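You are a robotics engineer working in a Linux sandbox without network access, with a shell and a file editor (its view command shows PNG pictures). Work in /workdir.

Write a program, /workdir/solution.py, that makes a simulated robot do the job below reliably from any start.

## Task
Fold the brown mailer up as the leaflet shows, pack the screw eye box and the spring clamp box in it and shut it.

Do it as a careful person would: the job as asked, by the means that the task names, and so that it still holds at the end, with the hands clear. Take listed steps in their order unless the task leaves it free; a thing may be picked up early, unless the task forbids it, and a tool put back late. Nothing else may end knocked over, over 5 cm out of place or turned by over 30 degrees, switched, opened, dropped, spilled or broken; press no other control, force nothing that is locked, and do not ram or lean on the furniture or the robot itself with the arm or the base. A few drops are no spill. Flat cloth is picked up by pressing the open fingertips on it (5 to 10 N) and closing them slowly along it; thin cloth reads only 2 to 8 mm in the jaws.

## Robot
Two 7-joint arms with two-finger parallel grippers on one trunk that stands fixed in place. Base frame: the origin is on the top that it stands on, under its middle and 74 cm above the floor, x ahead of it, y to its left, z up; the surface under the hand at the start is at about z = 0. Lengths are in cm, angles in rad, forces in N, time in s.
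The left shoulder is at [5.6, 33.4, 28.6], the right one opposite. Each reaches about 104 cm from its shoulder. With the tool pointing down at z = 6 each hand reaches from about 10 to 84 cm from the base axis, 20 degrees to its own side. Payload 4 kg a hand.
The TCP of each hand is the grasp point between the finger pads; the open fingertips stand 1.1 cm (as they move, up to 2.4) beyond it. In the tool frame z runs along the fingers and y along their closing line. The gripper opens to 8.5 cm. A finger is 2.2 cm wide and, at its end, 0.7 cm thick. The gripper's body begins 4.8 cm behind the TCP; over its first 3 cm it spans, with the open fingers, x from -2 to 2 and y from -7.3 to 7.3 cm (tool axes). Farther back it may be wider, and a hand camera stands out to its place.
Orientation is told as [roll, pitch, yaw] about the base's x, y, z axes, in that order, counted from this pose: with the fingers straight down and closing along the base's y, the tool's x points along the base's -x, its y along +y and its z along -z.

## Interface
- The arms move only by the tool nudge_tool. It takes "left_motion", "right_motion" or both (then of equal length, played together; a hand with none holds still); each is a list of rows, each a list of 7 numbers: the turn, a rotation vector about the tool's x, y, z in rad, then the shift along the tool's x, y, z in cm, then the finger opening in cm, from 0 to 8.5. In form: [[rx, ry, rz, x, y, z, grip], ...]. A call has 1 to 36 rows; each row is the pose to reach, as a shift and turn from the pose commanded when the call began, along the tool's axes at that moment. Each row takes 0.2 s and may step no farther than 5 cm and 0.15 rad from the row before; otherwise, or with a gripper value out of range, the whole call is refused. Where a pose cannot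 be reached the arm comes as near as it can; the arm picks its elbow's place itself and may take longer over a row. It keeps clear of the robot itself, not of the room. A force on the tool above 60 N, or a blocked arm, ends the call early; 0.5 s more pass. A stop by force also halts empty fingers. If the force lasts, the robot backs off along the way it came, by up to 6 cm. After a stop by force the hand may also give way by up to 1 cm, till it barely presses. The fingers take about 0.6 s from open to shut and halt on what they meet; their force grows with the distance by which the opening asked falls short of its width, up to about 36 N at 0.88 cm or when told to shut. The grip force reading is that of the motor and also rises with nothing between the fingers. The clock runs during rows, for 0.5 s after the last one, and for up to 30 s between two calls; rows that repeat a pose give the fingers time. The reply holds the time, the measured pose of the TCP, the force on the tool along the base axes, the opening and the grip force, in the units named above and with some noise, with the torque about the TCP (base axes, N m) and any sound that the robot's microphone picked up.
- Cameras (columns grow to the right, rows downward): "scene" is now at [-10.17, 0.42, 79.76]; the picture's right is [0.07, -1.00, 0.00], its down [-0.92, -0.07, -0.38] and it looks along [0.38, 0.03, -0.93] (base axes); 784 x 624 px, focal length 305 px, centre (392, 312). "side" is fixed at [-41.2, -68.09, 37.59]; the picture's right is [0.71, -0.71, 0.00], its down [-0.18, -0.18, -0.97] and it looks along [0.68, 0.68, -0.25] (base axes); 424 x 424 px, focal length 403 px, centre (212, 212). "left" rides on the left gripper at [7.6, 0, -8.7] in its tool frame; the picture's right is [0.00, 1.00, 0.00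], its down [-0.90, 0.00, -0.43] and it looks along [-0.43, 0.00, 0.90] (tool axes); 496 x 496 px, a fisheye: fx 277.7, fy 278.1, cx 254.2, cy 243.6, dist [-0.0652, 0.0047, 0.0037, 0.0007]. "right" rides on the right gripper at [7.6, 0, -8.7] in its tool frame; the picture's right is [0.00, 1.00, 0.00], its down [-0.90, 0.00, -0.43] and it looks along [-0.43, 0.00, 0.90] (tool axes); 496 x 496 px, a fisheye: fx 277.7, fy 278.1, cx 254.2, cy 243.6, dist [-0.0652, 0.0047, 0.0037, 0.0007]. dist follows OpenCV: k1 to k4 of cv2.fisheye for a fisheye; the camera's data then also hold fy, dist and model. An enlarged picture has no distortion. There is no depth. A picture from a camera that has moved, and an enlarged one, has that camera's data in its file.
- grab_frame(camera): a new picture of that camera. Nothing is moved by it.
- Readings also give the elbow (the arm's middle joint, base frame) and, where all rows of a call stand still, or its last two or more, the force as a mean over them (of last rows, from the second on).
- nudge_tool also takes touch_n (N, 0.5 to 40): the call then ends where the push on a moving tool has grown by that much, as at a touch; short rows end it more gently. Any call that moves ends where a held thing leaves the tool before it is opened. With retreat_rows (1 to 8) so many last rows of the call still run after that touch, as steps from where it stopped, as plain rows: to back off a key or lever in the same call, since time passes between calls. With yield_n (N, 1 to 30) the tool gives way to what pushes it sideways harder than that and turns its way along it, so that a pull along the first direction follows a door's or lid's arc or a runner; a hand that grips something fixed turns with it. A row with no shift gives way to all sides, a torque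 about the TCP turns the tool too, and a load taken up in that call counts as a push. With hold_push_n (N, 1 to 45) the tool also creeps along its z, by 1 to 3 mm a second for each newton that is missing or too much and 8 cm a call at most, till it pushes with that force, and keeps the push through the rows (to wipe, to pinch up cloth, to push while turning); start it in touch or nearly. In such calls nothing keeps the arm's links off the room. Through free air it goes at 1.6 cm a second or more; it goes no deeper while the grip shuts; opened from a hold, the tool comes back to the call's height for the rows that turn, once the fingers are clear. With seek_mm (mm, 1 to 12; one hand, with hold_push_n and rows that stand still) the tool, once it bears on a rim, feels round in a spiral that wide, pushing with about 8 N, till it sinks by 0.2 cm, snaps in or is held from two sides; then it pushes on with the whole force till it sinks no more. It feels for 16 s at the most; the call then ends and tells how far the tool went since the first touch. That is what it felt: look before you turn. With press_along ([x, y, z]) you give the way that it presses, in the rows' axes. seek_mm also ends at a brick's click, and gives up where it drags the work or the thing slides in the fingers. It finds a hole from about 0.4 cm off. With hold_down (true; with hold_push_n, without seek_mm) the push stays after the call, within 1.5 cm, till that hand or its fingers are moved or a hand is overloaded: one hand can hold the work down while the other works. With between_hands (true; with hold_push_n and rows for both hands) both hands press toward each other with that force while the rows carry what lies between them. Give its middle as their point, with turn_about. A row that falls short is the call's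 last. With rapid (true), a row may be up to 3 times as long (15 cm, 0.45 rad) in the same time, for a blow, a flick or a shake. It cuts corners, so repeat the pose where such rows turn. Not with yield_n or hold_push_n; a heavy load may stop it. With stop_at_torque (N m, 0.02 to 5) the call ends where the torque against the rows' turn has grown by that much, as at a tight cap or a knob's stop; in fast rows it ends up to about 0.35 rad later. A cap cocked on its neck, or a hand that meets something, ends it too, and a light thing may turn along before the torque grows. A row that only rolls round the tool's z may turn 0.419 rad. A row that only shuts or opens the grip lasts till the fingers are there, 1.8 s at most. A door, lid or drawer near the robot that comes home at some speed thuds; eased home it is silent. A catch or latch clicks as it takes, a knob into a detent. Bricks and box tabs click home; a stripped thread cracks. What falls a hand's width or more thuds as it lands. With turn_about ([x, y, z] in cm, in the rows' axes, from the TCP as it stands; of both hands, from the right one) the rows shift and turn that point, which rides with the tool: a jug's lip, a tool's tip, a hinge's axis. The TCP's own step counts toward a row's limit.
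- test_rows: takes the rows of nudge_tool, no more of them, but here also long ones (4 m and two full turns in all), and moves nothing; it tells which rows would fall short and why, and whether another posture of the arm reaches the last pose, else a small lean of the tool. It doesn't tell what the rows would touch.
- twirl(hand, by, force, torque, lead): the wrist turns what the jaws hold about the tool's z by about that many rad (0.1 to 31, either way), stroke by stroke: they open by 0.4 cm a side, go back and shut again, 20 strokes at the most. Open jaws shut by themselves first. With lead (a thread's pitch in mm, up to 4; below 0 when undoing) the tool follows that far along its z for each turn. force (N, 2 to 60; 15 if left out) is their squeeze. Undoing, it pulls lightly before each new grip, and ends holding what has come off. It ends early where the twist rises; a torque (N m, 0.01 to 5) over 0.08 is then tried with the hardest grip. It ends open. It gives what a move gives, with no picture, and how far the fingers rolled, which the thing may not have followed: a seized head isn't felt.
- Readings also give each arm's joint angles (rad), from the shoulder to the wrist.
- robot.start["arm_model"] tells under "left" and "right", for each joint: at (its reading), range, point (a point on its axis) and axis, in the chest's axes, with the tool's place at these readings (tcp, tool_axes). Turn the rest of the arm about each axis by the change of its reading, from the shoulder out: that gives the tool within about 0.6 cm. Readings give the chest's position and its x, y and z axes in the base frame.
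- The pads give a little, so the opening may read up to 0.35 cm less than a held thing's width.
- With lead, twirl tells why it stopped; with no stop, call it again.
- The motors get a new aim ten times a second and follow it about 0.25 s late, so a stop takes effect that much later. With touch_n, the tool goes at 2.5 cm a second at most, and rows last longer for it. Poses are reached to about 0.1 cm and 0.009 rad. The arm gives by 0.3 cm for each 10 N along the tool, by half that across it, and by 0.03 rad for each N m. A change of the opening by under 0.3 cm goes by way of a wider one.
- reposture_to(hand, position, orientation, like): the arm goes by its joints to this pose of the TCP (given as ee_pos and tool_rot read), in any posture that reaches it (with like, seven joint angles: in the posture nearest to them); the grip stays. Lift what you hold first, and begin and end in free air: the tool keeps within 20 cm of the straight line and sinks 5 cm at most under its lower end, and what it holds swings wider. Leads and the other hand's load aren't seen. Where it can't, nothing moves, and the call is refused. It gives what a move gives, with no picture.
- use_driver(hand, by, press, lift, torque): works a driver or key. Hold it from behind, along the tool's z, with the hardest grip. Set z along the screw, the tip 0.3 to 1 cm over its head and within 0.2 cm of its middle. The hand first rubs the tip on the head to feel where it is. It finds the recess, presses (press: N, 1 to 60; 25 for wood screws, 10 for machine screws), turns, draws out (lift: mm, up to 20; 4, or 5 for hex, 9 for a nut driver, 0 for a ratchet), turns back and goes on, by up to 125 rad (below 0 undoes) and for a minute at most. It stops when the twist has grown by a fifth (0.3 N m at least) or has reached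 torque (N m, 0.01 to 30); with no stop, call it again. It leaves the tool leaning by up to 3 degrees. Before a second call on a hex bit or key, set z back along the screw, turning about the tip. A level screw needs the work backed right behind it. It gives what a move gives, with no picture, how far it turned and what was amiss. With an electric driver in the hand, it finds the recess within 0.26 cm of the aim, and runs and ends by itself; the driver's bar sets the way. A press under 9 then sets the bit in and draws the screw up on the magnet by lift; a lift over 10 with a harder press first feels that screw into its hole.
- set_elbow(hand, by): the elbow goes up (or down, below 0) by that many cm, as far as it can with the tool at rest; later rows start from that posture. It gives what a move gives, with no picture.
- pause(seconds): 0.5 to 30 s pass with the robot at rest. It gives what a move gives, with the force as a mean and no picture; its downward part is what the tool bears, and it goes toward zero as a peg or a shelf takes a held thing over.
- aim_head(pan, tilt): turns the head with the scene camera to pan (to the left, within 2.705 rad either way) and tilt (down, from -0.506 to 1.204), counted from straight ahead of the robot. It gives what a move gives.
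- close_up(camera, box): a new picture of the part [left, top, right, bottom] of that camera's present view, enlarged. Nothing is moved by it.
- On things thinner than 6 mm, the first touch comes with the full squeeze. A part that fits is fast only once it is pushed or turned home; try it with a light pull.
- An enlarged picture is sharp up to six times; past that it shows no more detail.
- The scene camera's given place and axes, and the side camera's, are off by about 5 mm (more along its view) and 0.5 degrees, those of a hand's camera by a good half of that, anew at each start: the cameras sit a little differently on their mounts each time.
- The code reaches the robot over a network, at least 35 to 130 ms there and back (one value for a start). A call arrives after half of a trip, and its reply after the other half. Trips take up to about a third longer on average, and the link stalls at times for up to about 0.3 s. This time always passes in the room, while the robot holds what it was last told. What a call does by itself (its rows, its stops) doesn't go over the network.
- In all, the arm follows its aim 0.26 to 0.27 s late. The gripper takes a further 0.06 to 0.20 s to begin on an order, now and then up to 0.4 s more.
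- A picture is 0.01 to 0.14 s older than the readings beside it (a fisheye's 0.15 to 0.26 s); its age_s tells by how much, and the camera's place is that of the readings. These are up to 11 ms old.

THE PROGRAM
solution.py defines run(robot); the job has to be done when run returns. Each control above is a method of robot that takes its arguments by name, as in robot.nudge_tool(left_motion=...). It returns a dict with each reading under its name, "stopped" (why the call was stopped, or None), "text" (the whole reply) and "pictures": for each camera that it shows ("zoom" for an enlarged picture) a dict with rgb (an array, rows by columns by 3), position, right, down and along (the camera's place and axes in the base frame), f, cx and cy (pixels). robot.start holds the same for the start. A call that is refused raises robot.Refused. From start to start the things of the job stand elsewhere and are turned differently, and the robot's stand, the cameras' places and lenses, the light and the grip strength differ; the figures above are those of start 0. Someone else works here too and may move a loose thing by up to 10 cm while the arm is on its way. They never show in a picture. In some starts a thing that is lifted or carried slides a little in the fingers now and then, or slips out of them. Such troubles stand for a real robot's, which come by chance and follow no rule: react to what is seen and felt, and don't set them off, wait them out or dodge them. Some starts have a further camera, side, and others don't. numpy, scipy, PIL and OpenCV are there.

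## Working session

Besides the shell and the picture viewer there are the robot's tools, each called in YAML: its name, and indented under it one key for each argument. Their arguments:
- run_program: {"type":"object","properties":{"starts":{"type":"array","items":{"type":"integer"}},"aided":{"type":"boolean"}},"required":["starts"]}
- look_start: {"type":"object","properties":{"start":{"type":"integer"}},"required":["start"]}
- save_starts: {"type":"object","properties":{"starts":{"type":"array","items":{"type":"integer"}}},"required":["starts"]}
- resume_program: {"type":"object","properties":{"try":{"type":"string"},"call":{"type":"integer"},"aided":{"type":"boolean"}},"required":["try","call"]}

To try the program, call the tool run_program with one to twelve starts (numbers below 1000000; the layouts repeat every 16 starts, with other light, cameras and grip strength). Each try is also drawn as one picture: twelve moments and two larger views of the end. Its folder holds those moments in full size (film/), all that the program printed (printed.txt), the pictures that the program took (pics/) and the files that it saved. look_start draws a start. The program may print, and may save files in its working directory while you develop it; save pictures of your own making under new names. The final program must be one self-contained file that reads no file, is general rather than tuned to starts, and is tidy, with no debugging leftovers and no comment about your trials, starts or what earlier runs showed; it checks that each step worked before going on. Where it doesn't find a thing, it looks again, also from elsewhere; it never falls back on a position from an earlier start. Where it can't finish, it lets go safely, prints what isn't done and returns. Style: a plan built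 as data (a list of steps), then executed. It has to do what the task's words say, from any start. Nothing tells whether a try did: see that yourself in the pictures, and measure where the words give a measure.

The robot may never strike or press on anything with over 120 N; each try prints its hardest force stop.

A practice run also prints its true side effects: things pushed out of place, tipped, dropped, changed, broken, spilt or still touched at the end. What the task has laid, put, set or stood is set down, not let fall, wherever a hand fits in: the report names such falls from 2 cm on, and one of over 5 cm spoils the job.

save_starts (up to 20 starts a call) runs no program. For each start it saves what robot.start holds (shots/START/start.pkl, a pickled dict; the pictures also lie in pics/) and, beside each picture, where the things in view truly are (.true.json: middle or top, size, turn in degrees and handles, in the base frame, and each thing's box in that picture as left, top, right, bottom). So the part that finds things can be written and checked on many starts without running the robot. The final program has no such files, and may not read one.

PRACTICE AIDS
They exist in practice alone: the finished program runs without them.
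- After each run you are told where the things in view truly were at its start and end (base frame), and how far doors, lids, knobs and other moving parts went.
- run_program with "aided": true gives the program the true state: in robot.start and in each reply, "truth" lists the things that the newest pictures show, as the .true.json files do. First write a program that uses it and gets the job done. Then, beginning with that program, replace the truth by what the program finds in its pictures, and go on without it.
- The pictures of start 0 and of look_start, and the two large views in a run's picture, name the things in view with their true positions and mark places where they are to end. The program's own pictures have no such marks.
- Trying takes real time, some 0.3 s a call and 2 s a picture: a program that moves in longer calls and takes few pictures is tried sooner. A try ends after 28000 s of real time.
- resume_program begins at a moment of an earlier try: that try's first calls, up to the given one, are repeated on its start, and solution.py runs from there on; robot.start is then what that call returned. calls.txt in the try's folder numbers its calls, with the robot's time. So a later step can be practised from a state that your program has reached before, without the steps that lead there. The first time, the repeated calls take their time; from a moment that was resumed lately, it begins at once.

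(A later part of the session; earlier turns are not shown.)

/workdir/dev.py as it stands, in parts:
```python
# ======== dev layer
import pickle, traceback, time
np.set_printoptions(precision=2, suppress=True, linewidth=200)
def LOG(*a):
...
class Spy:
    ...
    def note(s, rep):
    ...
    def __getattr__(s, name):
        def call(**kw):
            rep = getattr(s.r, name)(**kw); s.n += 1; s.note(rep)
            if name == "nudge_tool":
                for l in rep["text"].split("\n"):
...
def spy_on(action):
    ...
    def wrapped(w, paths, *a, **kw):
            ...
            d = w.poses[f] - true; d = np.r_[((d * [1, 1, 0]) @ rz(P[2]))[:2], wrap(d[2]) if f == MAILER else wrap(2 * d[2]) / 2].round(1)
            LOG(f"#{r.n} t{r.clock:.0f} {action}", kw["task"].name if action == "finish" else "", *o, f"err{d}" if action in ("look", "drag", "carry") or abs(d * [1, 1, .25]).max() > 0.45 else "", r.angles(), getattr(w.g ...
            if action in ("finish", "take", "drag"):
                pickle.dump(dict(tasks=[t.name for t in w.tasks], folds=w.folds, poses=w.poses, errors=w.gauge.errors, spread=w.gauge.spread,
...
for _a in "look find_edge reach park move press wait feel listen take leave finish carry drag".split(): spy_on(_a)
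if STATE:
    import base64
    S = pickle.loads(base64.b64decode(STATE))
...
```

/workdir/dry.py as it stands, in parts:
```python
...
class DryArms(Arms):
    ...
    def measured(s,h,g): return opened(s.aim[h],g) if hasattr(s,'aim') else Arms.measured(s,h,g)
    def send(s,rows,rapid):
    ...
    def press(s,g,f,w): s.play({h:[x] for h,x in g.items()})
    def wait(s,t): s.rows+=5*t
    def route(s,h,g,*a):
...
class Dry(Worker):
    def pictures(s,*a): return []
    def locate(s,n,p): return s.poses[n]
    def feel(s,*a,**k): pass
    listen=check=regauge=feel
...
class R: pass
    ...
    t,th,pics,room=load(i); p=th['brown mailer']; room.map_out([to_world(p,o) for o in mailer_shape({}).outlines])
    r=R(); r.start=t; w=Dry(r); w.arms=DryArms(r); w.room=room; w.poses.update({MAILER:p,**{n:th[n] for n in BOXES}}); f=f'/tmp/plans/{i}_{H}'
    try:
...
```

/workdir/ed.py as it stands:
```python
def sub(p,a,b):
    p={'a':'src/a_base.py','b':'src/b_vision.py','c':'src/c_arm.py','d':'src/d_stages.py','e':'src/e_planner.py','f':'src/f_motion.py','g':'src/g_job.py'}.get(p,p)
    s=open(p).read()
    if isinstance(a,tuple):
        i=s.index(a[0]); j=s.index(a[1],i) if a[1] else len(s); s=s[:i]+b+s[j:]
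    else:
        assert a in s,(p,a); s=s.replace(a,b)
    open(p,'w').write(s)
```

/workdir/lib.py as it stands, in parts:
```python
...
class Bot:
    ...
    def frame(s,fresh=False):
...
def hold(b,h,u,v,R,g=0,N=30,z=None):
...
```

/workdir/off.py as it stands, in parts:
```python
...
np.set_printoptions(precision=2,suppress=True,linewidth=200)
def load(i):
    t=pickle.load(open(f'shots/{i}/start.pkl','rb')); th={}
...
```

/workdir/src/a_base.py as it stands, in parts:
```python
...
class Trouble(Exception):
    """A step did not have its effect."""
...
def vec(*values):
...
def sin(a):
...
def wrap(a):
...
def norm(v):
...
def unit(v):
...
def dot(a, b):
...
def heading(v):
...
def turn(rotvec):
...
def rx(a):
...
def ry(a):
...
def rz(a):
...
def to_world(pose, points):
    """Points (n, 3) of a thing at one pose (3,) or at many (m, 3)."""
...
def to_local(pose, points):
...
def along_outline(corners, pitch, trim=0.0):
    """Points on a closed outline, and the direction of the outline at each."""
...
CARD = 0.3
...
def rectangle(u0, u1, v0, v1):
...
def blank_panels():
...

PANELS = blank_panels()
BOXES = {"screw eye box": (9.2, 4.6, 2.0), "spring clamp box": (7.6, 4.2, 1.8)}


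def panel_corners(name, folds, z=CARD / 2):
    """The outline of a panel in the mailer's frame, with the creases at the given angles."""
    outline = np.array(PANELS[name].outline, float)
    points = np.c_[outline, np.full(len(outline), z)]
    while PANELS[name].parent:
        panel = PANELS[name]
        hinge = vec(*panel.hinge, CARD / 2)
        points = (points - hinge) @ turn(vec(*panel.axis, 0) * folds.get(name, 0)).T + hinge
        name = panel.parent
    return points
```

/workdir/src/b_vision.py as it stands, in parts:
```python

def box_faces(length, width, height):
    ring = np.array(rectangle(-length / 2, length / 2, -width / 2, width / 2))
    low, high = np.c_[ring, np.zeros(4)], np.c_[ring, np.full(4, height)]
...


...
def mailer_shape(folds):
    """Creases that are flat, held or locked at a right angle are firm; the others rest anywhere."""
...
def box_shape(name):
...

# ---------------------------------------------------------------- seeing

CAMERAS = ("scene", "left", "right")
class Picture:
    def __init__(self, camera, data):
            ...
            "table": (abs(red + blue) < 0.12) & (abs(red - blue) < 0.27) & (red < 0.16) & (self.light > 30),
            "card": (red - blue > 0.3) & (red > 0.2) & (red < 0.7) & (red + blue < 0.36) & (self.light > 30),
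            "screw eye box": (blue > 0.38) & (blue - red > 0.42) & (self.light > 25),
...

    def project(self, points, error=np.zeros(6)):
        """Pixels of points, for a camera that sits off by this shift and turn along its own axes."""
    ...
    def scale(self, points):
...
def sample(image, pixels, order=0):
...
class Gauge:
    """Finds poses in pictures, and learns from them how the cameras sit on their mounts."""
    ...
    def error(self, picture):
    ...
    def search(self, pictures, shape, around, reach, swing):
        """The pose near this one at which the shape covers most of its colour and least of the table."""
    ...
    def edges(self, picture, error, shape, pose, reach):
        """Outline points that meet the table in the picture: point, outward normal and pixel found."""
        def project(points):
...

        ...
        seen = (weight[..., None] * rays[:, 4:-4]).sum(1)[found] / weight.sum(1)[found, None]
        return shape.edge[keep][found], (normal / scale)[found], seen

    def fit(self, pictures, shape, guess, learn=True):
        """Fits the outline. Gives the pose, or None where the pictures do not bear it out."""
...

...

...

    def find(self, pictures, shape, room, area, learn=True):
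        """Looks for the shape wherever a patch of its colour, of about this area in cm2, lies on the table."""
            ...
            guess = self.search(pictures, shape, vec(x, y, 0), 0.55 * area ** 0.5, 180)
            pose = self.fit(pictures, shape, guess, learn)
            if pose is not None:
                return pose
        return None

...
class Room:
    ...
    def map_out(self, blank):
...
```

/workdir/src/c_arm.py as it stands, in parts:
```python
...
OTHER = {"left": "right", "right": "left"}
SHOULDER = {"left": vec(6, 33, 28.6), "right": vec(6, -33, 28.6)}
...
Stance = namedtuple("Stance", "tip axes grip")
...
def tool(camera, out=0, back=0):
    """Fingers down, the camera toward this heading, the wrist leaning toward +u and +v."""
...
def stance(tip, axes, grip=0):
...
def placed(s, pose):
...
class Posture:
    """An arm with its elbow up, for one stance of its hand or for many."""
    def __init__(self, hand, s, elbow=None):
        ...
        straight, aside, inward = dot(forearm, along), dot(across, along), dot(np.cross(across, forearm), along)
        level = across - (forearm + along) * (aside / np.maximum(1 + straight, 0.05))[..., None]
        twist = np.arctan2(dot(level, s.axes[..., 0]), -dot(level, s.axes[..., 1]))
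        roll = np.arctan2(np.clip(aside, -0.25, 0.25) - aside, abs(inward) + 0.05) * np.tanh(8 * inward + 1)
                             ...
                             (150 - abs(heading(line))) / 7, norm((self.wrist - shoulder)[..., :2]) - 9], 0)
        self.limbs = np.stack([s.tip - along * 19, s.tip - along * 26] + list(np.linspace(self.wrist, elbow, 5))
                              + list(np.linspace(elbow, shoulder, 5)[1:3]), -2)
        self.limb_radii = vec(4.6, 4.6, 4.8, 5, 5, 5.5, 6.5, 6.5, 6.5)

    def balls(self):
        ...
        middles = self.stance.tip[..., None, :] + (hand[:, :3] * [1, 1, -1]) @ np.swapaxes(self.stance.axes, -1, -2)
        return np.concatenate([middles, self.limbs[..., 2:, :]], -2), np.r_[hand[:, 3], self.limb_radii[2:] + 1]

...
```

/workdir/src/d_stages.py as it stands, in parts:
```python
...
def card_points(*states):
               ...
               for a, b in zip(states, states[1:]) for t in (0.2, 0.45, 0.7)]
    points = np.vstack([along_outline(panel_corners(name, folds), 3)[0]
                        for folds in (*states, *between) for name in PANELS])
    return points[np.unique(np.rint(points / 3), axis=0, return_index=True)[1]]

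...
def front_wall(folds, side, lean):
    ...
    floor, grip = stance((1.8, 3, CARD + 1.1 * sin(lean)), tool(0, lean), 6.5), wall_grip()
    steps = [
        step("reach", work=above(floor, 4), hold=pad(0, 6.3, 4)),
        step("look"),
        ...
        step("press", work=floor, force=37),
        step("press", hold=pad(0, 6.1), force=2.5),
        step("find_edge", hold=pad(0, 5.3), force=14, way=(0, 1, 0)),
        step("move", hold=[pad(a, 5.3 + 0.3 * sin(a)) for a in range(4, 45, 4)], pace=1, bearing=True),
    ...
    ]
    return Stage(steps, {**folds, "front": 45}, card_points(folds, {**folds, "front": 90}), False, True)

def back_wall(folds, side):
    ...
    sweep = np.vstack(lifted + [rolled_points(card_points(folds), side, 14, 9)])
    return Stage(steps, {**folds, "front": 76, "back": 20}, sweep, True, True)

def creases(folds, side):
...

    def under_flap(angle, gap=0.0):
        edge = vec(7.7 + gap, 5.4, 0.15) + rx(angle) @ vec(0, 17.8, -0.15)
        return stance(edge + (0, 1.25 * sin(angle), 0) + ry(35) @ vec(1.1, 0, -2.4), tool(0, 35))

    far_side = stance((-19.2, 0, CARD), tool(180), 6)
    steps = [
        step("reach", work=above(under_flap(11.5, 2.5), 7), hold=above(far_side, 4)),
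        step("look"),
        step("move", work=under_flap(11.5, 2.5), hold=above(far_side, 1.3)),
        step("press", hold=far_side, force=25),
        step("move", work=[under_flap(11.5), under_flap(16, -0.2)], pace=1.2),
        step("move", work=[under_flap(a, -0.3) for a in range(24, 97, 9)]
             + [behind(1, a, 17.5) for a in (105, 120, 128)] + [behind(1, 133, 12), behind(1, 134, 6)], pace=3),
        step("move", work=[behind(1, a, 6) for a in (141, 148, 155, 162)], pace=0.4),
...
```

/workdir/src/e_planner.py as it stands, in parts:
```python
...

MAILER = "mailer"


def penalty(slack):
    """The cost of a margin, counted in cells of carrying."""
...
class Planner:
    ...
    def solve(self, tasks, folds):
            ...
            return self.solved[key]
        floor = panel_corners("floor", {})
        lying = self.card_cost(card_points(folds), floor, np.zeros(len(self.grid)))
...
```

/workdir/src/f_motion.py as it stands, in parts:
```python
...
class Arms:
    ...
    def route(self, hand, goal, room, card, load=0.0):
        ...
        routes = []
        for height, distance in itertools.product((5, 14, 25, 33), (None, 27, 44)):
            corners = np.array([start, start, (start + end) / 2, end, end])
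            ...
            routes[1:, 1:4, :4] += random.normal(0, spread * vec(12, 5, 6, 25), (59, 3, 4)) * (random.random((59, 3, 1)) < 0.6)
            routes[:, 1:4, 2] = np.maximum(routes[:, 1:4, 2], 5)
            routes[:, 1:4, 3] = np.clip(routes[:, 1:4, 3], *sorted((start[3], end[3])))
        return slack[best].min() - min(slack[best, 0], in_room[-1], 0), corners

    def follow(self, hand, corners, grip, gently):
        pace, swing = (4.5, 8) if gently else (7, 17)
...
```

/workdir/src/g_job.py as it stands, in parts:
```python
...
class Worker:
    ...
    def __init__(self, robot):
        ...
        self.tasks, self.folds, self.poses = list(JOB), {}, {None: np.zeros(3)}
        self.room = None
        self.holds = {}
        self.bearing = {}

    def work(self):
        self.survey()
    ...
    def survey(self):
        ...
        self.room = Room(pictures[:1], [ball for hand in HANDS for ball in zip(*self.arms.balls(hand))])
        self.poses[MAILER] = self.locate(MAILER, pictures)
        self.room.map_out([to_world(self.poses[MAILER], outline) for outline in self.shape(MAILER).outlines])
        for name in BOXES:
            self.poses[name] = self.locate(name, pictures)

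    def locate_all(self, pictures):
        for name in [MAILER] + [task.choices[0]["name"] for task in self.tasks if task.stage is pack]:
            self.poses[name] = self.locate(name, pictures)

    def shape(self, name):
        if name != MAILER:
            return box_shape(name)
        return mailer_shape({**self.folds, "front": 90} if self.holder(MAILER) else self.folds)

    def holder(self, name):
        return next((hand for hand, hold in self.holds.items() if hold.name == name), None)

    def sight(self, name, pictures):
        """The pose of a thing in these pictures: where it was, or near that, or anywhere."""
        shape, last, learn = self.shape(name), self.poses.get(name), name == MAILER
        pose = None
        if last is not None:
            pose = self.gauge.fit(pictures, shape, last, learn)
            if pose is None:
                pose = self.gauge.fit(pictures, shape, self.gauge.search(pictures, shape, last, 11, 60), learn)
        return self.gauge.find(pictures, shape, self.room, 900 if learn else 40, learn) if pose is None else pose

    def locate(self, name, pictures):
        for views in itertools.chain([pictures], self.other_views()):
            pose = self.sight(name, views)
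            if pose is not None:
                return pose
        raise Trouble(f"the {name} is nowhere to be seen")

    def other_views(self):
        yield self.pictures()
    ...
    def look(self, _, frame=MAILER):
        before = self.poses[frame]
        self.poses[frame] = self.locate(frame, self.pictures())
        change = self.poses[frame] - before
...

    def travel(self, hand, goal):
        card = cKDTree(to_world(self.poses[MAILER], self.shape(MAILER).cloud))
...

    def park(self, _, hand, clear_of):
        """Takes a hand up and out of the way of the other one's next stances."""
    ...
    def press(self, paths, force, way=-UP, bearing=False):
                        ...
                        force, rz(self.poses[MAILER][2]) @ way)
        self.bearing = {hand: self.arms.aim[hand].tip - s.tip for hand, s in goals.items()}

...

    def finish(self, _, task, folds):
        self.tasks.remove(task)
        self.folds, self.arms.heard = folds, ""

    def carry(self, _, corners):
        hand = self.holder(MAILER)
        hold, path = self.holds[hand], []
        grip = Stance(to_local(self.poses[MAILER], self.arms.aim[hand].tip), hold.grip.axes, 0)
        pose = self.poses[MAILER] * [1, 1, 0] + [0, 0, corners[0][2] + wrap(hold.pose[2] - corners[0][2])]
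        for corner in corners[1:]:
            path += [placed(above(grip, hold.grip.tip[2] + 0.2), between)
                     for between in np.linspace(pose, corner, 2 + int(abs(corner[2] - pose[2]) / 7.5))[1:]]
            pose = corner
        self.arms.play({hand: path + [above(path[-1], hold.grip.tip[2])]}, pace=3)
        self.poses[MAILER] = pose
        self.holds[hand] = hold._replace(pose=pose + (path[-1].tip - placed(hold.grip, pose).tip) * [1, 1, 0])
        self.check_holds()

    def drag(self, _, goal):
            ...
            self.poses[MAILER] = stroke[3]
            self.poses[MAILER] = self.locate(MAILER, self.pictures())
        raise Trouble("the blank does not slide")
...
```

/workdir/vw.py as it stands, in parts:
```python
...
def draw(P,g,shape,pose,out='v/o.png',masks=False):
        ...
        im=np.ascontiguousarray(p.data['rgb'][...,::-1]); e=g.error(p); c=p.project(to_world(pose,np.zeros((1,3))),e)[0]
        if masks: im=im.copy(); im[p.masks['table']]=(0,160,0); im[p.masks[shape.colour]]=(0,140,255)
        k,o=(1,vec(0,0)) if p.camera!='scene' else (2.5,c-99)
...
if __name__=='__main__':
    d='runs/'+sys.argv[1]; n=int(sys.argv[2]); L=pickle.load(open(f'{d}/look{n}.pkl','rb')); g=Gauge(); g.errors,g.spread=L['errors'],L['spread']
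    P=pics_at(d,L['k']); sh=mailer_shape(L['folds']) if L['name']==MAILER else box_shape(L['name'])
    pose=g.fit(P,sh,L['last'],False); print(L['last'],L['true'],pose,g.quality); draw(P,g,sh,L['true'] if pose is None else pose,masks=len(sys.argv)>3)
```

View /workdir/v/o.png

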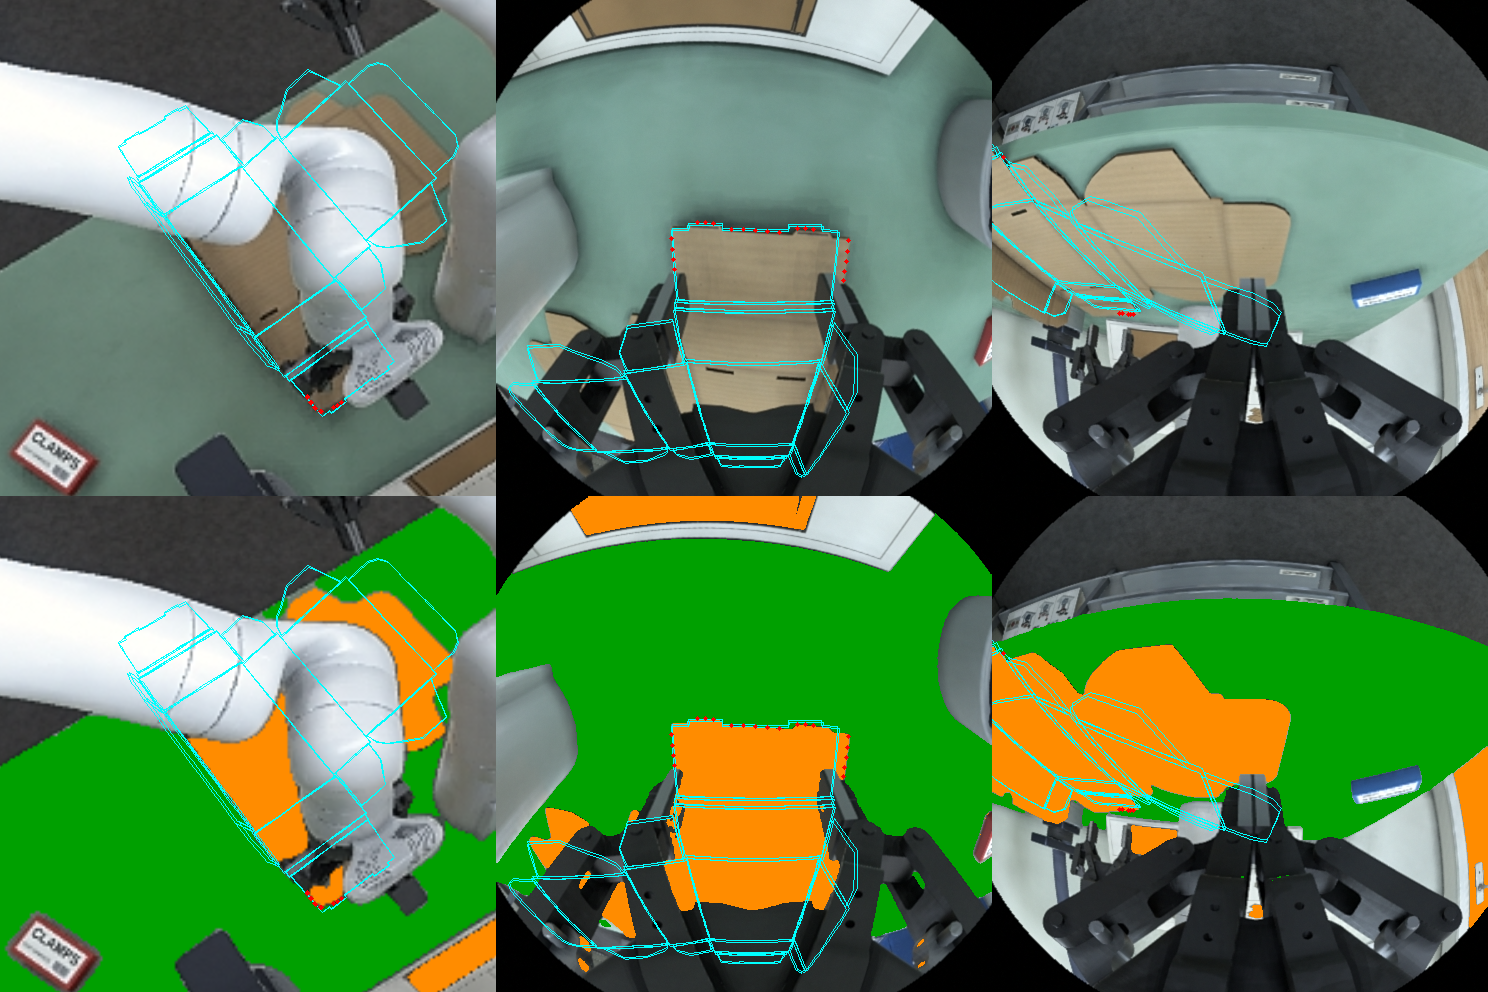

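```bash
cd /workdir && cp -r src old/src_ctx5 && cat > /tmp/e.py <<'EOF'
from ed import sub
sub('a',("PANELS = blank_panels()",None),'''PANELS = blank_panels()
CREASES = list(PANELS)[1:]
MAILER = "mailer"
BOXES = {"screw eye box": (9.2, 4.6, 2.0), "spring clamp box": (7.6, 4.2, 1.8)}


def panel_frames(folds):
    """The turn and the shift of each panel, with the creases at these angles."""
    frames = {"floor": (np.eye(3), np.zeros(3))}
    for name, own in zip(CREASES, turn([vec(*PANELS[name].axis, 0) * folds.get(name, 0) for name in CREASES])):
        rotation, shift = frames[PANELS[name].parent]
        hinge = vec(*PANELS[name].hinge, CARD / 2)
        frames[name] = rotation @ own, shift + rotation @ (hinge - own @ hinge)
    return frames


def level(outline, z):
    return np.c_[outline, np.full(len(outline), z)]


def face(panel, corners):
    """A panel's name, a coarse outline, and fine outline points with their neighbours ahead and within."""
    points, directions = along_outline(corners, 0.7, 0.5)
    inward = corners.mean(0) - points
    inward = unit(inward - directions * dot(inward, directions)[:, None])
    return panel, along_outline(corners, 1.5)[0], np.array([points, points + directions, points + inward])


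def box_faces(length, width, height):
    low, high = (level(rectangle(-length / 2, length / 2, -width / 2, width / 2), z) for z in (0, height))
    return [face("floor", high)] + [face("floor", np.array([low[i - 1], low[i], high[i], high[i - 1]])) for i in range(4)]


FACES = {MAILER: [face(name, level(panel.outline, z)) for name, panel in PANELS.items() for z in (0, CARD)],
         **{name: box_faces(*size) for name, size in BOXES.items()}}


class Shape:
    """The outlines of a thing in its own frame."""

    def __init__(self, name, folds):
        self.name, self.folds = name, folds
        frames = panel_frames(folds)
        parts = [[points @ frames[panel][0].T + frames[panel][1] for points in both] for panel, *both in FACES[name]]
        self.outlines = [outline for outline, _ in parts]
        self.cloud = np.vstack(self.outlines)
        self.edge, ahead, within = np.concatenate([fine for _, fine in parts], 1)
        self.tangent, self.inward = ahead - self.edge, within - self.edge

    def bent(self, folds):
        return Shape(self.name, {**self.folds, **folds})
''')
sub('e','MAILER = "mailer"\n\n\n','')
sub('b',("\ndef box_faces","\n# ---------------------------------------------------------------- seeing"),"\n")
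sub('b','"card": (red','MAILER: (red')
sub('b','shape.colour','shape.name')
sub('c',"level = across -","flat = across -")
sub('c',"dot(level, s.axes[..., 0]), -dot(level,","dot(flat, s.axes[..., 0]), -dot(flat,")
sub('b',"return shape.edge[keep][found], (normal","return np.flatnonzero(keep)[found], (normal")
sub('b',"in the picture: point, outward","in the picture: index, outward")
sub('b',("    def fit(self","    def find(self"),'''    def fit(self, pictures, shape, guess):
        """Fits the outline. Gives the pose and the bent shape, or None where the pictures do not bear them out."""
        creases = CREASES if shape.name == MAILER and shape.folds else []
        angles = [shape.folds.get(crease, 0) for crease in creases]
        prior = np.r_[self.errors.ravel(), guess, angles]
        trust = np.diag(np.r_[np.zeros(18), 1, 1, 0.1, np.where(np.isin(angles, (0, 90)), 0.3, 0.015)])
        trust[:18, :18] = np.linalg.inv(self.spread)
        slots = [slice(6 * CAMERAS.index(p.camera), 6 * CAMERAS.index(p.camera) + 6) for p in pictures]
        state = prior.copy()
        for reach in (2.2, 1.6, 1.0, 0.6, 0.5)[not creases:]:
            found = [self.edges(p, state[slot], shape, state[18:21], reach) for p, slot in zip(pictures, slots)]
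            swings = np.reshape([shape.bent({crease: angle + 1}).edge - shape.edge for crease, angle in zip(creases, angles)],
                                (-1, *shape.edge.shape))

            def misses(x):
                points = to_world(x[18:21], shape.edge + np.tensordot(x[21:] - angles, swings, 1))
                return np.concatenate([dot(p.project(points[index], x[slot]) - seen, normal)
                                       for p, slot, (index, normal, seen) in zip(pictures, slots, found)])

            slopes = (np.array([misses(state + 0.01 * e) for e in np.eye(len(state))]) - misses(state)).T / 0.01
            for _ in range(4):
                miss = misses(state)
                weighted = slopes.T * 25 / (1 + (miss / (0.25 * reach)) ** 2) ** 2
                total = trust + weighted @ slopes
                state = state - np.linalg.solve(total, trust @ (state - prior) + weighted @ miss)
            angles = state[21:]
            shape = shape.bent(dict(zip(creases, angles)))
        inside = to_world(state[18:21], shape.edge + 0.5 * shape.inward)
        bare = max(sample(p.masks["table"], p.project(inside, state[slot])).mean() for p, slot in zip(pictures, slots))
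        self.quality = (abs(miss) < 0.15).sum(), len(miss), bare
        if (abs(miss) < 0.15).sum() < max(14, 0.55 * len(miss)) or bare > 0.07:
            return None
        if shape.name == MAILER:
            self.errors = state[:18].reshape(3, 6)
            self.spread = np.linalg.inv(total)[:18, :18] + np.eye(18) * 0.01 ** 2
        return state[18:21], shape

    def swing(self, pictures, shape, pose, creases):
        """Turns these creases, one by one, to where the shape covers clearly more card and less table."""
        def area(bent):
            total = 0
            for picture, gain in zip(pictures, gains):
                drawn = np.zeros(gain.shape, np.uint8)
                for outline in bent.outlines[::2]:
                    cv2.fillPoly(drawn, [np.rint(picture.project(to_world(pose, outline), self.error(picture))).astype(np.int32)], 1)
                total += gain[drawn > 0].sum() / picture.scale(pose * [1, 1, 0]) ** 2
            return total

        gains = [picture.masks[MAILER] - 2.0 * picture.masks["table"] for picture in pictures]
        for crease in creases:
            options = [(shape.bent({crease: shape.folds.get(crease, 0) + by}), by) for by in range(-96, 97, 12)]
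            shape = max(options, key=lambda option: area(option[0]) - 0.1 * abs(option[1]) - 4 * bool(option[1]))[0]
        return shape

''')
sub('b',"room, area, learn=True):","room, area):")
sub('b',"""            pose = self.fit(pictures, shape, guess, learn)
            if pose is not None:
                return pose
""","""            found = self.fit(pictures, shape, guess)
            if found:
                return found
""")
sub('d',"""np.vstack([along_outline(panel_corners(name, folds), 3)[0]
                        for folds in (*states, *between) for name in PANELS])""","np.vstack([Shape(MAILER, folds).cloud for folds in (*states, *between)])")
sub('d',"points[np.unique(np.rint(points / 3), axis=0, return_index=True)[1]]","points[np.unique(np.rint(points / 3), axis=0, return_index=True)[1]]")
sub('d',"    return points[np.unique","    points = points[np.argsort(-norm(points))]\n    return points[np.unique")
sub('e','panel_corners("floor", {})','level(PANELS["floor"].outline, 0)')
sub('d','"front": 76, "back": 20}','"front": 79, "back": 10}')
sub('d','"front": 45}','"front": 48}')
sub('d','''        step("press", hold=pad(0, 6.1), force=2.5),
''','''        step("press", work=floor, force=5, way=(0, -1, 0), bearing=True),
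        step("press", hold=pad(0, 6.1), force=2.5),
''')
sub('d',("    def under_flap","    steps = [\n        step(\"reach\", work=above(under_flap"),'''    def under_flap(angle, gap=0.0):
        """The fingers lie aslant under the flap's side edge; as it rises they go round its corner and upright."""
        u, radius, lean = (np.interp(angle, (50, 60, 70, 78, 87), values) for values in (
            (7.7, 7.7, 7.1, 6, 4), (17.8, 18.9, 20, 20.6, 20.4), (35, 35, 30, 17, 0)))
        edge = vec(u + gap, 5.4, 0.15) + rx(angle) @ vec(0, radius, -0.15)
        return stance(edge + (0, 1.25 * sin(angle), 0) + ry(lean) @ vec(1.1, 0, -2.4), tool(0, lean))

    far_side = stance((-19.2, 0, CARD + 0.1), tool(180, -7), 6)
''')
sub('d',"for a in range(24, 97, 9)]","for a in (24, 33, 42, 50, 60, 70, 78, 87)]")
sub('d',"for a in (105, 120, 128)]","for a in (97, 108, 120, 128)]")
sub('c',"vec(4.6, 4.6, 4.8, 5, 5, 5.5, 6.5, 6.5, 6.5)","vec(4.6, 4.6, 5, 5.5, 5.8, 6.5, 7.8, 7.5, 7)")
sub('c',"self.limb_radii[2:] + 1]","self.limb_radii[2:] + 0.4]")
sub('c',"        self.limbs = np","        self.elbow, self.limbs = elbow, np")
sub('c',"""        self.elbow, self.limbs = elbow, np.stack([s.tip - along * 19, s.tip - along * 26] + list(np.linspace(self.wrist, elbow, 5))
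""","""        self.elbow = elbow
        self.limbs = np.stack([s.tip - along * 19, s.tip - along * 26] + list(np.linspace(self.wrist, elbow, 5))
""")
sub('f',"""            routes[:, 1:4, 3] = np.clip(routes[:, 1:4, 3], *sorted((start[3], end[3])))
""","""            routes[:, 1:4, 3] = np.clip(routes[:, 1:4, 3], *sorted((start[3], end[3])))
            routes[:, (1, 3), 3] = start[3], end[3]
""")
sub('f',"product((5, 14, 25, 33)","product((8, 15, 25, 33)")
sub('f',"np.maximum(routes[:, 1:4, 2], 5)","np.maximum(routes[:, 1:4, 2], 8)")
sub('f',("    def follow(",None),'''    def follow(self, hand, corners, grip, pace):
        """The wrist's twist would draw the elbow aside, so legs that twist go by the joints."""
        path = []
        if abs(corners[1] + corners[3] - 2 * corners[2]).max() < 1:
            corners = corners[[0, 1, 3, 4]]
        for i, (a, b) in enumerate(zip(corners, corners[1:])):
            opening = grip if i else self.aim[hand].grip
            if abs(b[3] - a[3]) > 25 or (i == len(corners) - 3 and self.elbow_drift(hand) > 6):
                self.play({hand: path + [from_polar(hand, a, opening)]}, pace, 17)
                for polar in np.linspace(a, b, int(max(abs(b - a) / [70, 18, 18, 400, 14, 14])) + 2)[1:]:
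                    self.repose(hand, from_polar(hand, polar, opening))
                path = []
            else:
                size = max(norm(from_polar(hand, b, 0).tip - from_polar(hand, a, 0).tip) / pace, abs(b - a).max() / 17)
                path += [from_polar(hand, polar, opening) for polar in np.linspace(a, b, int(1.1 * size + 1.99))[1:]]
        self.play({hand: path + [from_polar(hand, corners[-1], grip)]}, pace, 17)
        self.settle(hand)

    def elbow_drift(self, hand):
        return norm(self.reply[hand + "_elbow"] - Posture(hand, self.aim[hand]).elbow)

    def repose(self, hand, s):
        """Goes by the joints to the posture that has the elbow up."""
        posture, sign = Posture(hand, s), 1 if hand == "right" else -1
        bearing = heading(posture.wrist - SHOULDER[hand])
        links = np.diff([SHOULDER[hand], posture.elbow, posture.wrist, s.tip], axis=0) @ rz(bearing)
        upper, fore, last = np.degrees(np.unwrap(np.arctan2(links[:, 0], links[:, 2])))
        joints = np.radians([sign * bearing, upper, 0, fore - upper, 0, last - fore, sign * posture.last_joint])
        self.reply = self.robot.reposture_to(hand=hand, position=tcp(s).tolist(), like=joints.tolist(),
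                                             orientation=Rotation.from_matrix(s.axes @ tool(180)).as_euler("xyz").tolist())
        self.aim[hand] = self.measured(hand, s.grip) if self.reply["stopped"] else s
        if self.reply["stopped"]:
            raise Trouble(f"an arm stopped short ({self.reply['stopped']})")

    def raise_elbow(self, hand):
        if self.elbow_drift(hand) > 7:
            self.reply = self.robot.set_elbow(hand=hand, by=20)
            self.aim[hand] = self.measured(hand, self.aim[hand].grip)
''')
sub('g',("        self.room = None\n","    def work("),'''        self.room = self.card = None
        self.holds, self.bearing = {}, {}

''')
sub('g',("        self.poses[MAILER] = self.locate(MAILER, pictures)\n","    def other_views"),'''        self.locate(MAILER, pictures)
        self.room.map_out([to_world(self.poses[MAILER], outline) for outline in self.card.outlines])
        for name in BOXES:
            self.locate(name, pictures)

    def locate_all(self, pictures):
        for name in [MAILER] + [task.choices[0]["name"] for task in self.tasks if task.stage is pack]:
            self.locate(name, pictures)

    def holder(self, name):
        return next((hand for hand, hold in self.holds.items() if hold.name == name), None)

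    def sight(self, shape, pictures):
        """The pose and shape of a thing in these pictures: where it was, or near that, or anywhere."""
        gauge, last, found = self.gauge, self.poses.get(shape.name), None
        if last is not None:
            found = gauge.fit(pictures, shape, last)
            if not found:
                near = gauge.search(pictures, shape, last, 11, 60)
                found = gauge.fit(pictures, shape, near)
                for guess in (last, near) if shape.folds else ():
                    found = found or gauge.fit(pictures, gauge.swing(pictures, shape, guess, CREASES), guess)
        return found or gauge.find(pictures, shape, self.room, 900 if shape.name == MAILER else 40)

    def locate(self, name, pictures, shape=None):
        folds = {**self.folds, "front": 90} if self.holder(MAILER) else self.folds
        for views in itertools.chain([pictures], self.other_views()):
            found = self.sight(shape or Shape(name, folds if name == MAILER else {}), views)
            if found:
                self.poses[name] = found[0]
                self.card = found[1] if name == MAILER else self.card
                return
        raise Trouble(f"the {name} is nowhere to be seen")

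''')
sub('g',"        self.poses[frame] = self.locate(frame, self.pictures())","        self.locate(frame, self.pictures())")
sub('g',"            self.poses[MAILER] = self.locate(MAILER, self.pictures())","            self.locate(MAILER, self.pictures())")
sub('g',("    def travel(","    def park("),'''    def route(self, hand, goal):
        card = cKDTree(to_world(self.poses[MAILER], self.card.cloud))
        return self.arms.route(hand, goal, self.room, card, 3 * (hand in self.holds))

    def travel(self, hand, goal):
        margin, corners = self.route(hand, goal)
        if margin < -1:
            return False
        try:
            self.arms.follow(hand, corners, goal.grip, 4.5 if hand in self.holds else 7)
        except self.robot.Refused:
            return False
        return True

    def reach(self, paths, frame=MAILER):
        """The hand with the clearer way goes first; a hand that is in the way is parked."""
        goals = {hand: path[0] for hand, path in self.in_world(paths, frame).items()}
        waiting = sorted(goals, key=lambda hand: -self.route(hand, goals[hand])[0]) if len(goals) > 1 else list(goals)
        for _ in range(5):
            hand = waiting[0]
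            if self.travel(hand, goals[hand]):
                waiting.remove(hand)
            elif OTHER[hand] not in self.holds:
                self.park(None, OTHER[hand], [goals[hand]])
                waiting = sorted(goals, key=lambda other: other != hand)
            if not waiting:
                return self.check_holds()
        raise Trouble("an arm's way is blocked")

''')
sub('g',"self.bearing = {hand: self.arms.aim[hand].tip - s.tip for hand, s in goals.items()}","self.bearing.update({hand: self.arms.aim[hand].tip - s.tip for hand, s in goals.items()})")
sub('g',("    def finish(","    def carry("),'''    def finish(self, _, task, folds):
        """Sees that the creases which the stage was to fold have gone most of their way."""
        ways = {crease: angle - self.folds.get(crease, 0) for crease, angle in folds.items()}
        folded = [crease for crease, way in ways.items() if way > 9 and not (crease == "front" and self.holder(MAILER))]
        shape = Shape(MAILER, {**folds, "front": 90} if self.holder(MAILER) else folds)
        if folded:
            pictures = self.pictures()
            self.locate(MAILER, pictures, self.gauge.swing(pictures, shape, self.poses[MAILER], folded))
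            if any(folds[crease] - self.card.folds[crease] > min(20, ways[crease] / 2) for crease in folded):
                raise Trouble(f'"{task.name}" did not take')
        else:
            self.card = shape
        self.tasks.remove(task)
        self.folds, self.arms.heard = folds, ""

''')
sub('g',("        hold, path = self.holds[hand], []","        self.poses[MAILER] = pose\n"),'''        hold, path = self.holds[hand], []
        grip = Stance(to_local(self.poses[MAILER], self.arms.aim[hand].tip), hold.grip.axes, 0)
        pose = self.poses[MAILER] * [1, 1, 0] + [0, 0, corners[0][2] + wrap(hold.pose[2] - corners[0][2])]
        for corner in corners[1:]:
            path += [placed(above(grip, hold.grip.tip[2] + 0.2), between)
                     for between in np.linspace(pose, corner, 2 + int(abs(corner[2] - pose[2]) / 7.5))[1:]]
            pose = corner
        path.append(above(path[-1], hold.grip.tip[2]))
        for first in range(0, len(path), 9):
            self.arms.play({hand: path[first:first + 9]}, pace=3)
            self.arms.raise_elbow(hand)
''')
sub('dev.py','''            if action in ("finish", "take", "drag"):''','''            if action in ("finish", "take", "drag", "carry"):''')
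sub('dev.py','if STATE:\n','''def ABBR(c): return {"front": "FW", "back": "BW", "lid": "L", "flap": "TF"}.get(c) or "LR"[c[1] > 0] + {"front ear": "FE", "back ear": "BE", "wing": "LW", "outer": "OW", "top": "WT", "inner": "IW"}[c[0]]
_pictures, _sight = Worker.pictures, Worker.sight
def _p(w, *a): w.k = getattr(w, "k", 0) + 1; return _pictures(w, *a)
def _s(w, shape, pics):
    r = w.robot; T = {"".join(x[0] for x in k.split()).upper(): t["now"] for k, t in r.T.items() if "now" in t}
    pickle.dump(dict(k=getattr(w, "k", 0), name=shape.name, folds=shape.folds, last=w.poses.get(shape.name), true=r.pose(shape.name), T=T, errors=w.gauge.errors, spread=w.gauge.spread), open(f"look{r.n}{'' if shape.name == MAILER else shape.name[:2]}.pkl", "wb"))
    f = _sight(w, shape, pics)
    if not f: LOG("   unseen", r.n, shape.name, getattr(w.gauge, "quality", ""))
    elif f[1].folds:
        bad = [f"{ABBR(c)} {a:.0f}/{T[ABBR(c)]:.0f}" for c, a in f[1].folds.items() if abs(a - T.get(ABBR(c), a)) > 9]
        if bad: LOG("   seen/true", *bad)
    return f
Worker.pictures, Worker.sight = _p, _s
if STATE:
''')
sub('dev.py','''            rep = getattr(s.r, name)(**kw); s.n += 1; s.note(rep)
            if name == "nudge_tool":''','''            try: rep = getattr(s.r, name)(**kw)
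            except s.Refused as e: s.n += 1; LOG("   REFUSED", s.n, name, e); raise
            s.n += 1; s.note(rep)
            if name in ("nudge_tool", "reposture_to"):''')
sub('dev.py','getattr(w.gauge, "quality", "") if action == "look" else "")','"%d/%d,%.2f" % w.gauge.quality if action in ("look", "finish") else "")')
sub('dev.py','''            LOG(f"#{r.n} t''','''            if action not in ("feel", "leave", "park", "find_edge") or sys.exc_info()[0]: LOG(f"#{r.n} t''')
sub('dev.py','import pickle, traceback, time','import pickle, traceback, time, sys')
sub('off.py','def load(i):','def mailer_shape(f): return Shape(MAILER,f)\ndef box_shape(n): return Shape(n,{})\ndef load(i):')
sub('vw.py','shape.colour','shape.name')
sub('vw.py',("    pose=g.fit",None),"""    f=g.fit(P,sh,L['last'] if L['last'] is not None else L['true']); print(L['last'],L['true'],f and (f[0],{k:round(v) for k,v in f[1].folds.items()}),g.quality); draw(P,g,f[1] if f else sh,f[0] if f else L['true'] if L['true'][0]==L['true'][0] else L['last'],masks=len(sys.argv)>3)
""")
sub('vw.py',"n=int(sys.argv[2])","n=sys.argv[2]")
sub('dry.py',"    def locate(s,n,p): return s.poses[n]\n","""    def locate(s,n,p,shape=None): s.card=Shape(MAILER,s.folds)
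    def finish(s,_,task,folds): s.tasks.remove(task); s.folds=folds; s.card=Shape(MAILER,folds)
""")
sub('dry.py',"    def wait(s,t)","""    def repose(s,h,g):
        a=s.polar(h); s.aim[h]=g; s.send([{h:g}],1); s.rows+=abs(s.polar(h)-a).max()/4
    def wait(s,t)""")
sub('dry.py',"w.room=room;","w.room=room; w.card=Shape(MAILER,{}); R.Refused=KeyError;")
EOF
python3 - < /tmp/e.py; cat > /tmp/a.py <<'EOF'
exec(open('vw.py').read().split("if __name__")[0])
for d,k in (('runs/054_start1',4),('runs/055_start2',4),('runs/055_start1',4)):
    S=pickle.load(open(sorted(glob.glob(d+'/state3*.pkl'))[-1],'rb')); g=Gauge(); g.errors,g.spread=S['errors'],S['spread']
    P=pics_at(d,k); sh=mailer_shape(S['folds']); p=S['poses'][MAILER]; t=time.time(); f=g.fit(P,sh,p); print(p,f[0],[round(v) for v in f[1].folds.values()],g.quality,time.time()-t)
    t=time.time(); print(g.swing(P,sh.bent({'back':88}),p,CREASES).folds.values(),time.time()-t)
draw(P,g,f[1],f[0])
EOF
python3 /tmp/a.py
```

```text
[ 26.29 -16.46 179.94] [ 26.2  -16.5  180.45] [85, 1, -2, -1, 1, 0, 0, 1, 1, 1, 0, 0, 0, 0, 0, 0] (np.int64(232), 293, np.float32(0.036316473)) 0.19533467292785645
dict_values([88, 4, 0, -12, 0, 0, 0, 0, 12, 0, 0, 0, 0, 0, 0, 0]) 1.027069091796875
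[ 25.51  -9.96 203.37] [ 24.56 -10.04 194.29] [82, 7, -1, 0, -1, 0, 0, 1, 0, 0, 0, 0, 0, 0, 0, 0] (np.int64(263), 308, np.float32(0.015564202)) 0.19599390029907227
dict_values([76, 16, 0, -12, -12, 0, 0, -36, 0, 0, 0, 0, -96, 96, 0, 0]) 1.0725433826446533Traceback (most recent call last):
  File "/tmp/a.py", line 4, in <module>
    P=pics_at(d,k); sh=mailer_shape(S['folds']); p=S['poses'][MAILER]; t=time.time(); f=g.fit(P,sh,p); print(p,f[0],[round(v) for v in f[1].folds.values()],g.quality,time.time()-t)
                                                                                                               ~^^^
TypeError: 'NoneType' object is not subscriptable
```

```bash
cd /workdir && cat > /tmp/a.py <<'EOF'
exec(open('vw.py').read().split("if __name__")[0])
for d,k,bw in (('runs/055_start1',4,4),('runs/055_start1',4,16),('runs/055_start1',4,10)):
    S=pickle.load(open(sorted(glob.glob(d+'/state3*.pkl'))[-1],'rb')); g=Gauge(); g.errors,g.spread=S['errors'],S['spread']
    P=pics_at(d,k); sh=mailer_shape({**S['folds'],'back':bw}); p=S['poses'][MAILER]; t=time.time(); f=g.fit(P,sh,p); print(p,f and (f[0],[round(v) for v in f[1].folds.values()]),g.quality,time.time()-t)
t=time.time(); print(g.swing(P,sh.bent({'back':88}),p,CREASES).folds.values(),time.time()-t)
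draw(P,g,f[1],f[0])
EOF
python3 /tmp/a.py; V=1 ./dr 1 2 3 10 6 11
```

```text
[ 26.29 -16.01 181.18] (array([ 26.16, -15.88, 181.13]), [85, 1, -1, -1, 1, 0, 0, 1, 1, 1, 0, 1, 1, 0, 0, 0]) (np.int64(237), 288, np.float32(0.04928664)) 0.19248437881469727
[ 26.29 -16.01 181.18] (array([ 26.16, -15.89, 181.14]), [86, 1, -1, -1, 0, 0, 0, 2, 1, 1, 0, 1, 1, 0, 0, 0]) (np.int64(242), 292, np.float32(0.04085603)) 0.19460630416870117
[ 26.29 -16.01 181.18] (array([ 26.16, -15.88, 181.13]), [85, 1, -1, -1, 1, 0, 0, 2, 1, 1, 0, 1, 1, 0, 0, 0]) (np.int64(241), 293, np.float32(0.04928664)) 0.18144702911376953
dict_values([88, 4, 0, -12, 0, 0, -12, 0, 0, 12, 0, 0, 0, 0, 0, 0]) 1.0022544860839844
2 283 Lscr PUT(18,-42) DRAG(24,-6,134) R- fron >(28,-6,134) back[Lj71.1] >(28,-8,134) crea R- >(28,-10,74) ears >>>>(20,-14,144) L+ ears >(22,-14,144) side R- >(28,-14,84) side Lscr pack Rspr pack R- >(28,-16,74) flap[Loth1.1] >(28,-6,84) shut
  drag [array([ 7., 14.]), array([-3.5, -2. ])]
2 ok 416.0 s
1 218 DRAG(22,-18,151) L+ fron >(24,-12,-169) back crea L+ >(22,-14,151) ears R- >(28,-14,71) ears >(28,-14,81) side >(30,-18,81) L+ side Rscr pack Rspr pack R- flap >(30,-8,81) shut
  drag [array([10.5,  2. ]), array([-3.5, -6. ])]
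  drag [array([10.5, -2. ]), array([-17.5,   2. ])]
1 ok 359.0 s
10 410 Lspr PUT(15,1) L+ fron >>(35,33,19) R- back >>(33,29,29) crea L+ >(33,27,39) ears[Rj70.7] >(33,31,19) R- >(29,33,19) ears >(29,33,29) side L+ >(29,31,69) side[arms0.3] >(39,31,59) Lscr pack Lspr pack L+ >(41,31,39) flap[Rj70.9,Rroom0.5] >(33,29,79) shut[Rfar0.2,Rj7-0.3,Rroom0.3]
10 ok 433.0 s
3 301 DRAG(31,36,-53) R+ fron back >>>(33,26,27) crea L+ >>(29,24,107) ears R- >(31,26,87) ears >(31,26,97) side L+ side Lscr pack Lspr pack R- flap[Loth0.9] >(31,24,87) shut[Rfar1.0,Rj71.1,Rroom0.5]
  drag [array([-14.,   2.]), array([7., 2.])]
  drag [array([-14.,   2.]), array([ 7., -6.])]
  drag [array([ 3.5, 22. ]), array([10.5, -2. ])]
  drag [array([ 3.5, 22. ]), array([ 7., -6.])]
3 ok 399.0 s
6 456 Rscr PUT(26,39) Lspr PUT(20,23) R- fron >>(22,-12,-165) L+ back crea L+ >>(20,-14,145) ears R- >>>(24,-8,65) ears[Lnear1.2] >>(26,-8,85) side L+ >(26,-8,95) side >(20,-8,75) Rscr pack Lspr pack L- >(20,-12,-25) flap >>(24,-4,85) shut
6 ok 456.0 s
11 446 Rscr PUT(24,40) L- fron >(22,-11,-171) L+ back crea L+ >>(20,-15,149) ears R- >>>(24,-9,59) ears >(24,-5,79) side L+ >(24,-5,99) side >(20,-5,69) Rscr pack Rspr pack L- >>(20,-11,-21) flap >>(24,-3,89) shut
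11 ok 463.0 s
```

View /workdir/v/o.png

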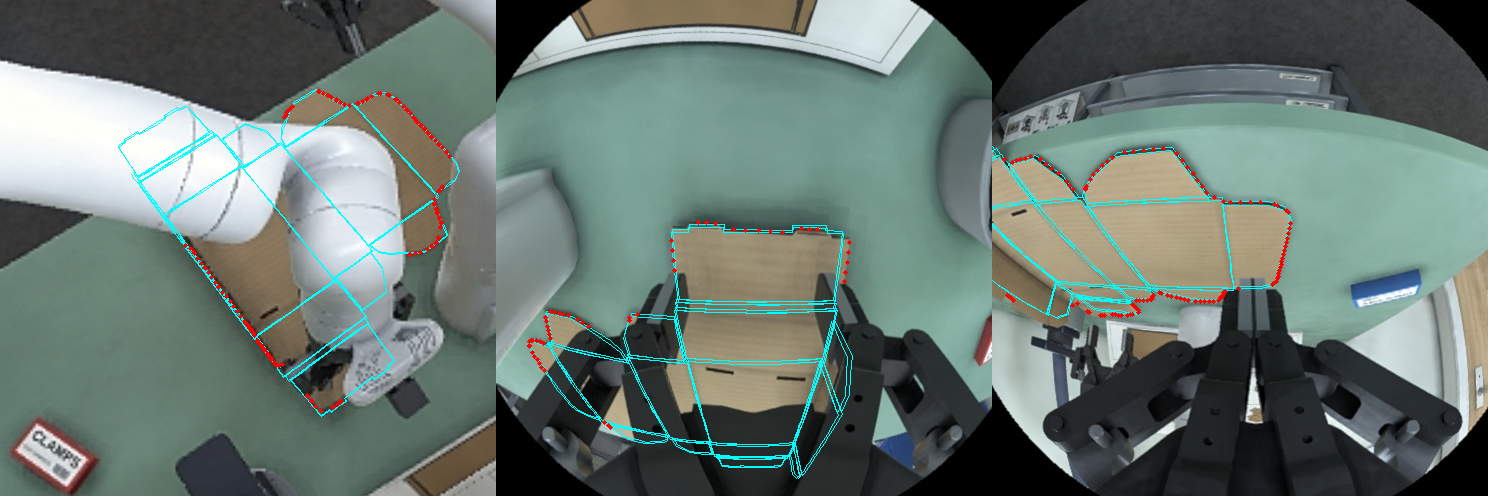

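```bash
cd /workdir && ./lg 1 16 130 | head -8; grep -n "BW=" runs/055_start2/log.txt | cut -c1-140 | head -5; ls runs/055_start1/pics/*true* 2>/dev/null | head -3; python3 -c "
import pickle,glob,json
S=pickle.load(open(sorted(glob.glob('runs/055_start1/state3*.pkl'))[-1],'rb')); print(S['errors'].round(2)); print(open('runs/055_start1/pics/049_right.json').read()[:700])"; grep " 36$" runs/055_start1/q.txt | cut -c1-80; ls runs/055_start1/film
```

```text
runs/055_start1
#30 t86 move R[-10.4 14.7 7.8] F[-2 3 1] g8.5 L[5.5 -5.3 1.9] F[2 -4 9] g0.3 err[-0.2 0.5 0.2] BW=8 FW=100 L=6 
#31 t90 move R[-10.3 1.2 20.5] F[0 2 1] g5.0 err[-0.1 2.4 -0.8] BW=33 FW=140 LFE=-7 L=11 RFE=-7 
#32 t92 wait err[-0.1 2.4 -0.8] 
#33 t96 move R[-10.4 17. 14.1] F[0 0 1] g8.6 BW=9 FW=90 LFE=-1 L=-1 RFE=-1 
#33 t96 finish raise the back wall 
#34 t98 move L[5.5 -7.1 9.3] F[0 1 1] g5.0 FW=79 
#34 t98 leave 
32:#32 t89 move  R[-10.6  15.    7.9] F[-2  3  0] g8.5 L[ 5.2 -5.3  1.6] F[ 1 -4  7] g0.3 err[-0.5  0.6 -0.6] BW=8 FW=99 L=6 
33:#33 t93 move  R[-10.5   1.3  20.4] F[-1  2  1] g5.1 err[-0.4  2.6 -1.6] BW=31 FW=140 LFE=-6 LLW=4 L=11 RFE=-6 
35:#35 t98 move  R[-10.   17.4  14.2] F[-1  0  0] g8.5  BW=8 FW=90 LFE=-1 L=-1 RFE=-2 
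46:#48 t119 move  R[-7.3 22.9  2.5] F[-1  1  0] g0.0  BW=13 
47:#49 t123 move  R[-3.7  1.4  4.9] F[0 0 2] g0.0 err[-0.6 -0.7  1. ] BW=133 L=10 RLW=-27 TF=-34 
[[ 0.15 -0.12  2.21 -0.48 -0.    0.14]
 [-0.13  0.15  0.39 -0.   -0.01 -0.08]
 [-0.13 -0.12  0.37  0.12 -0.09  0.21]]
{"position": [48.88, -38.58, 11.73], "right": [0.0168, -0.9998, -0.0066], "down": [-0.4926, -0.014, 0.8702], "along": [-0.8701, -0.0114, -0.4927], "f": 277.7, "cx": 254.2, "cy": 243.6, "fy": 278.1, "dist": [-0.0652, 0.0047, 0.0037, 0.0007], "model": "fisheye", "age_s": 0.19}
1 7.11 -16.53 6.02 -0.002 0.005 0.025 1.112 0.874 -0.735 1.642 0.703 0.908 1.0 2
0 37.69 -38.85 9.02 -0.009 -0.611 -3.121 0.059 0.791 0.284 1.67 -0.082 1.307 0.2
00_0s.png
01_33s.png
02_42s.png
03_51s.png
04_64s.png
05_71s.png
06_79s.png
07_81s.png
08_92s.png
09_99s.png
10_110s.png
11_115s.png
```

```bash
cd /workdir && cat >> /tmp/a.py <<'EOF'
A=draw(P,g,sh.bent({'back':9,'lid':-1}),f[0])[:,992:]
B=cv2.imread('runs/055_start1/pics/049_right.png'); C=cv2.resize(cv2.imread('runs/055_start1/film/09_99s.png')[200:400,330:530],(496,496))
cv2.imwrite('v/o.png',np.hstack([A,B,C]))
EOF
python3 /tmp/a.py >/dev/null
```

```text
(no output)
```

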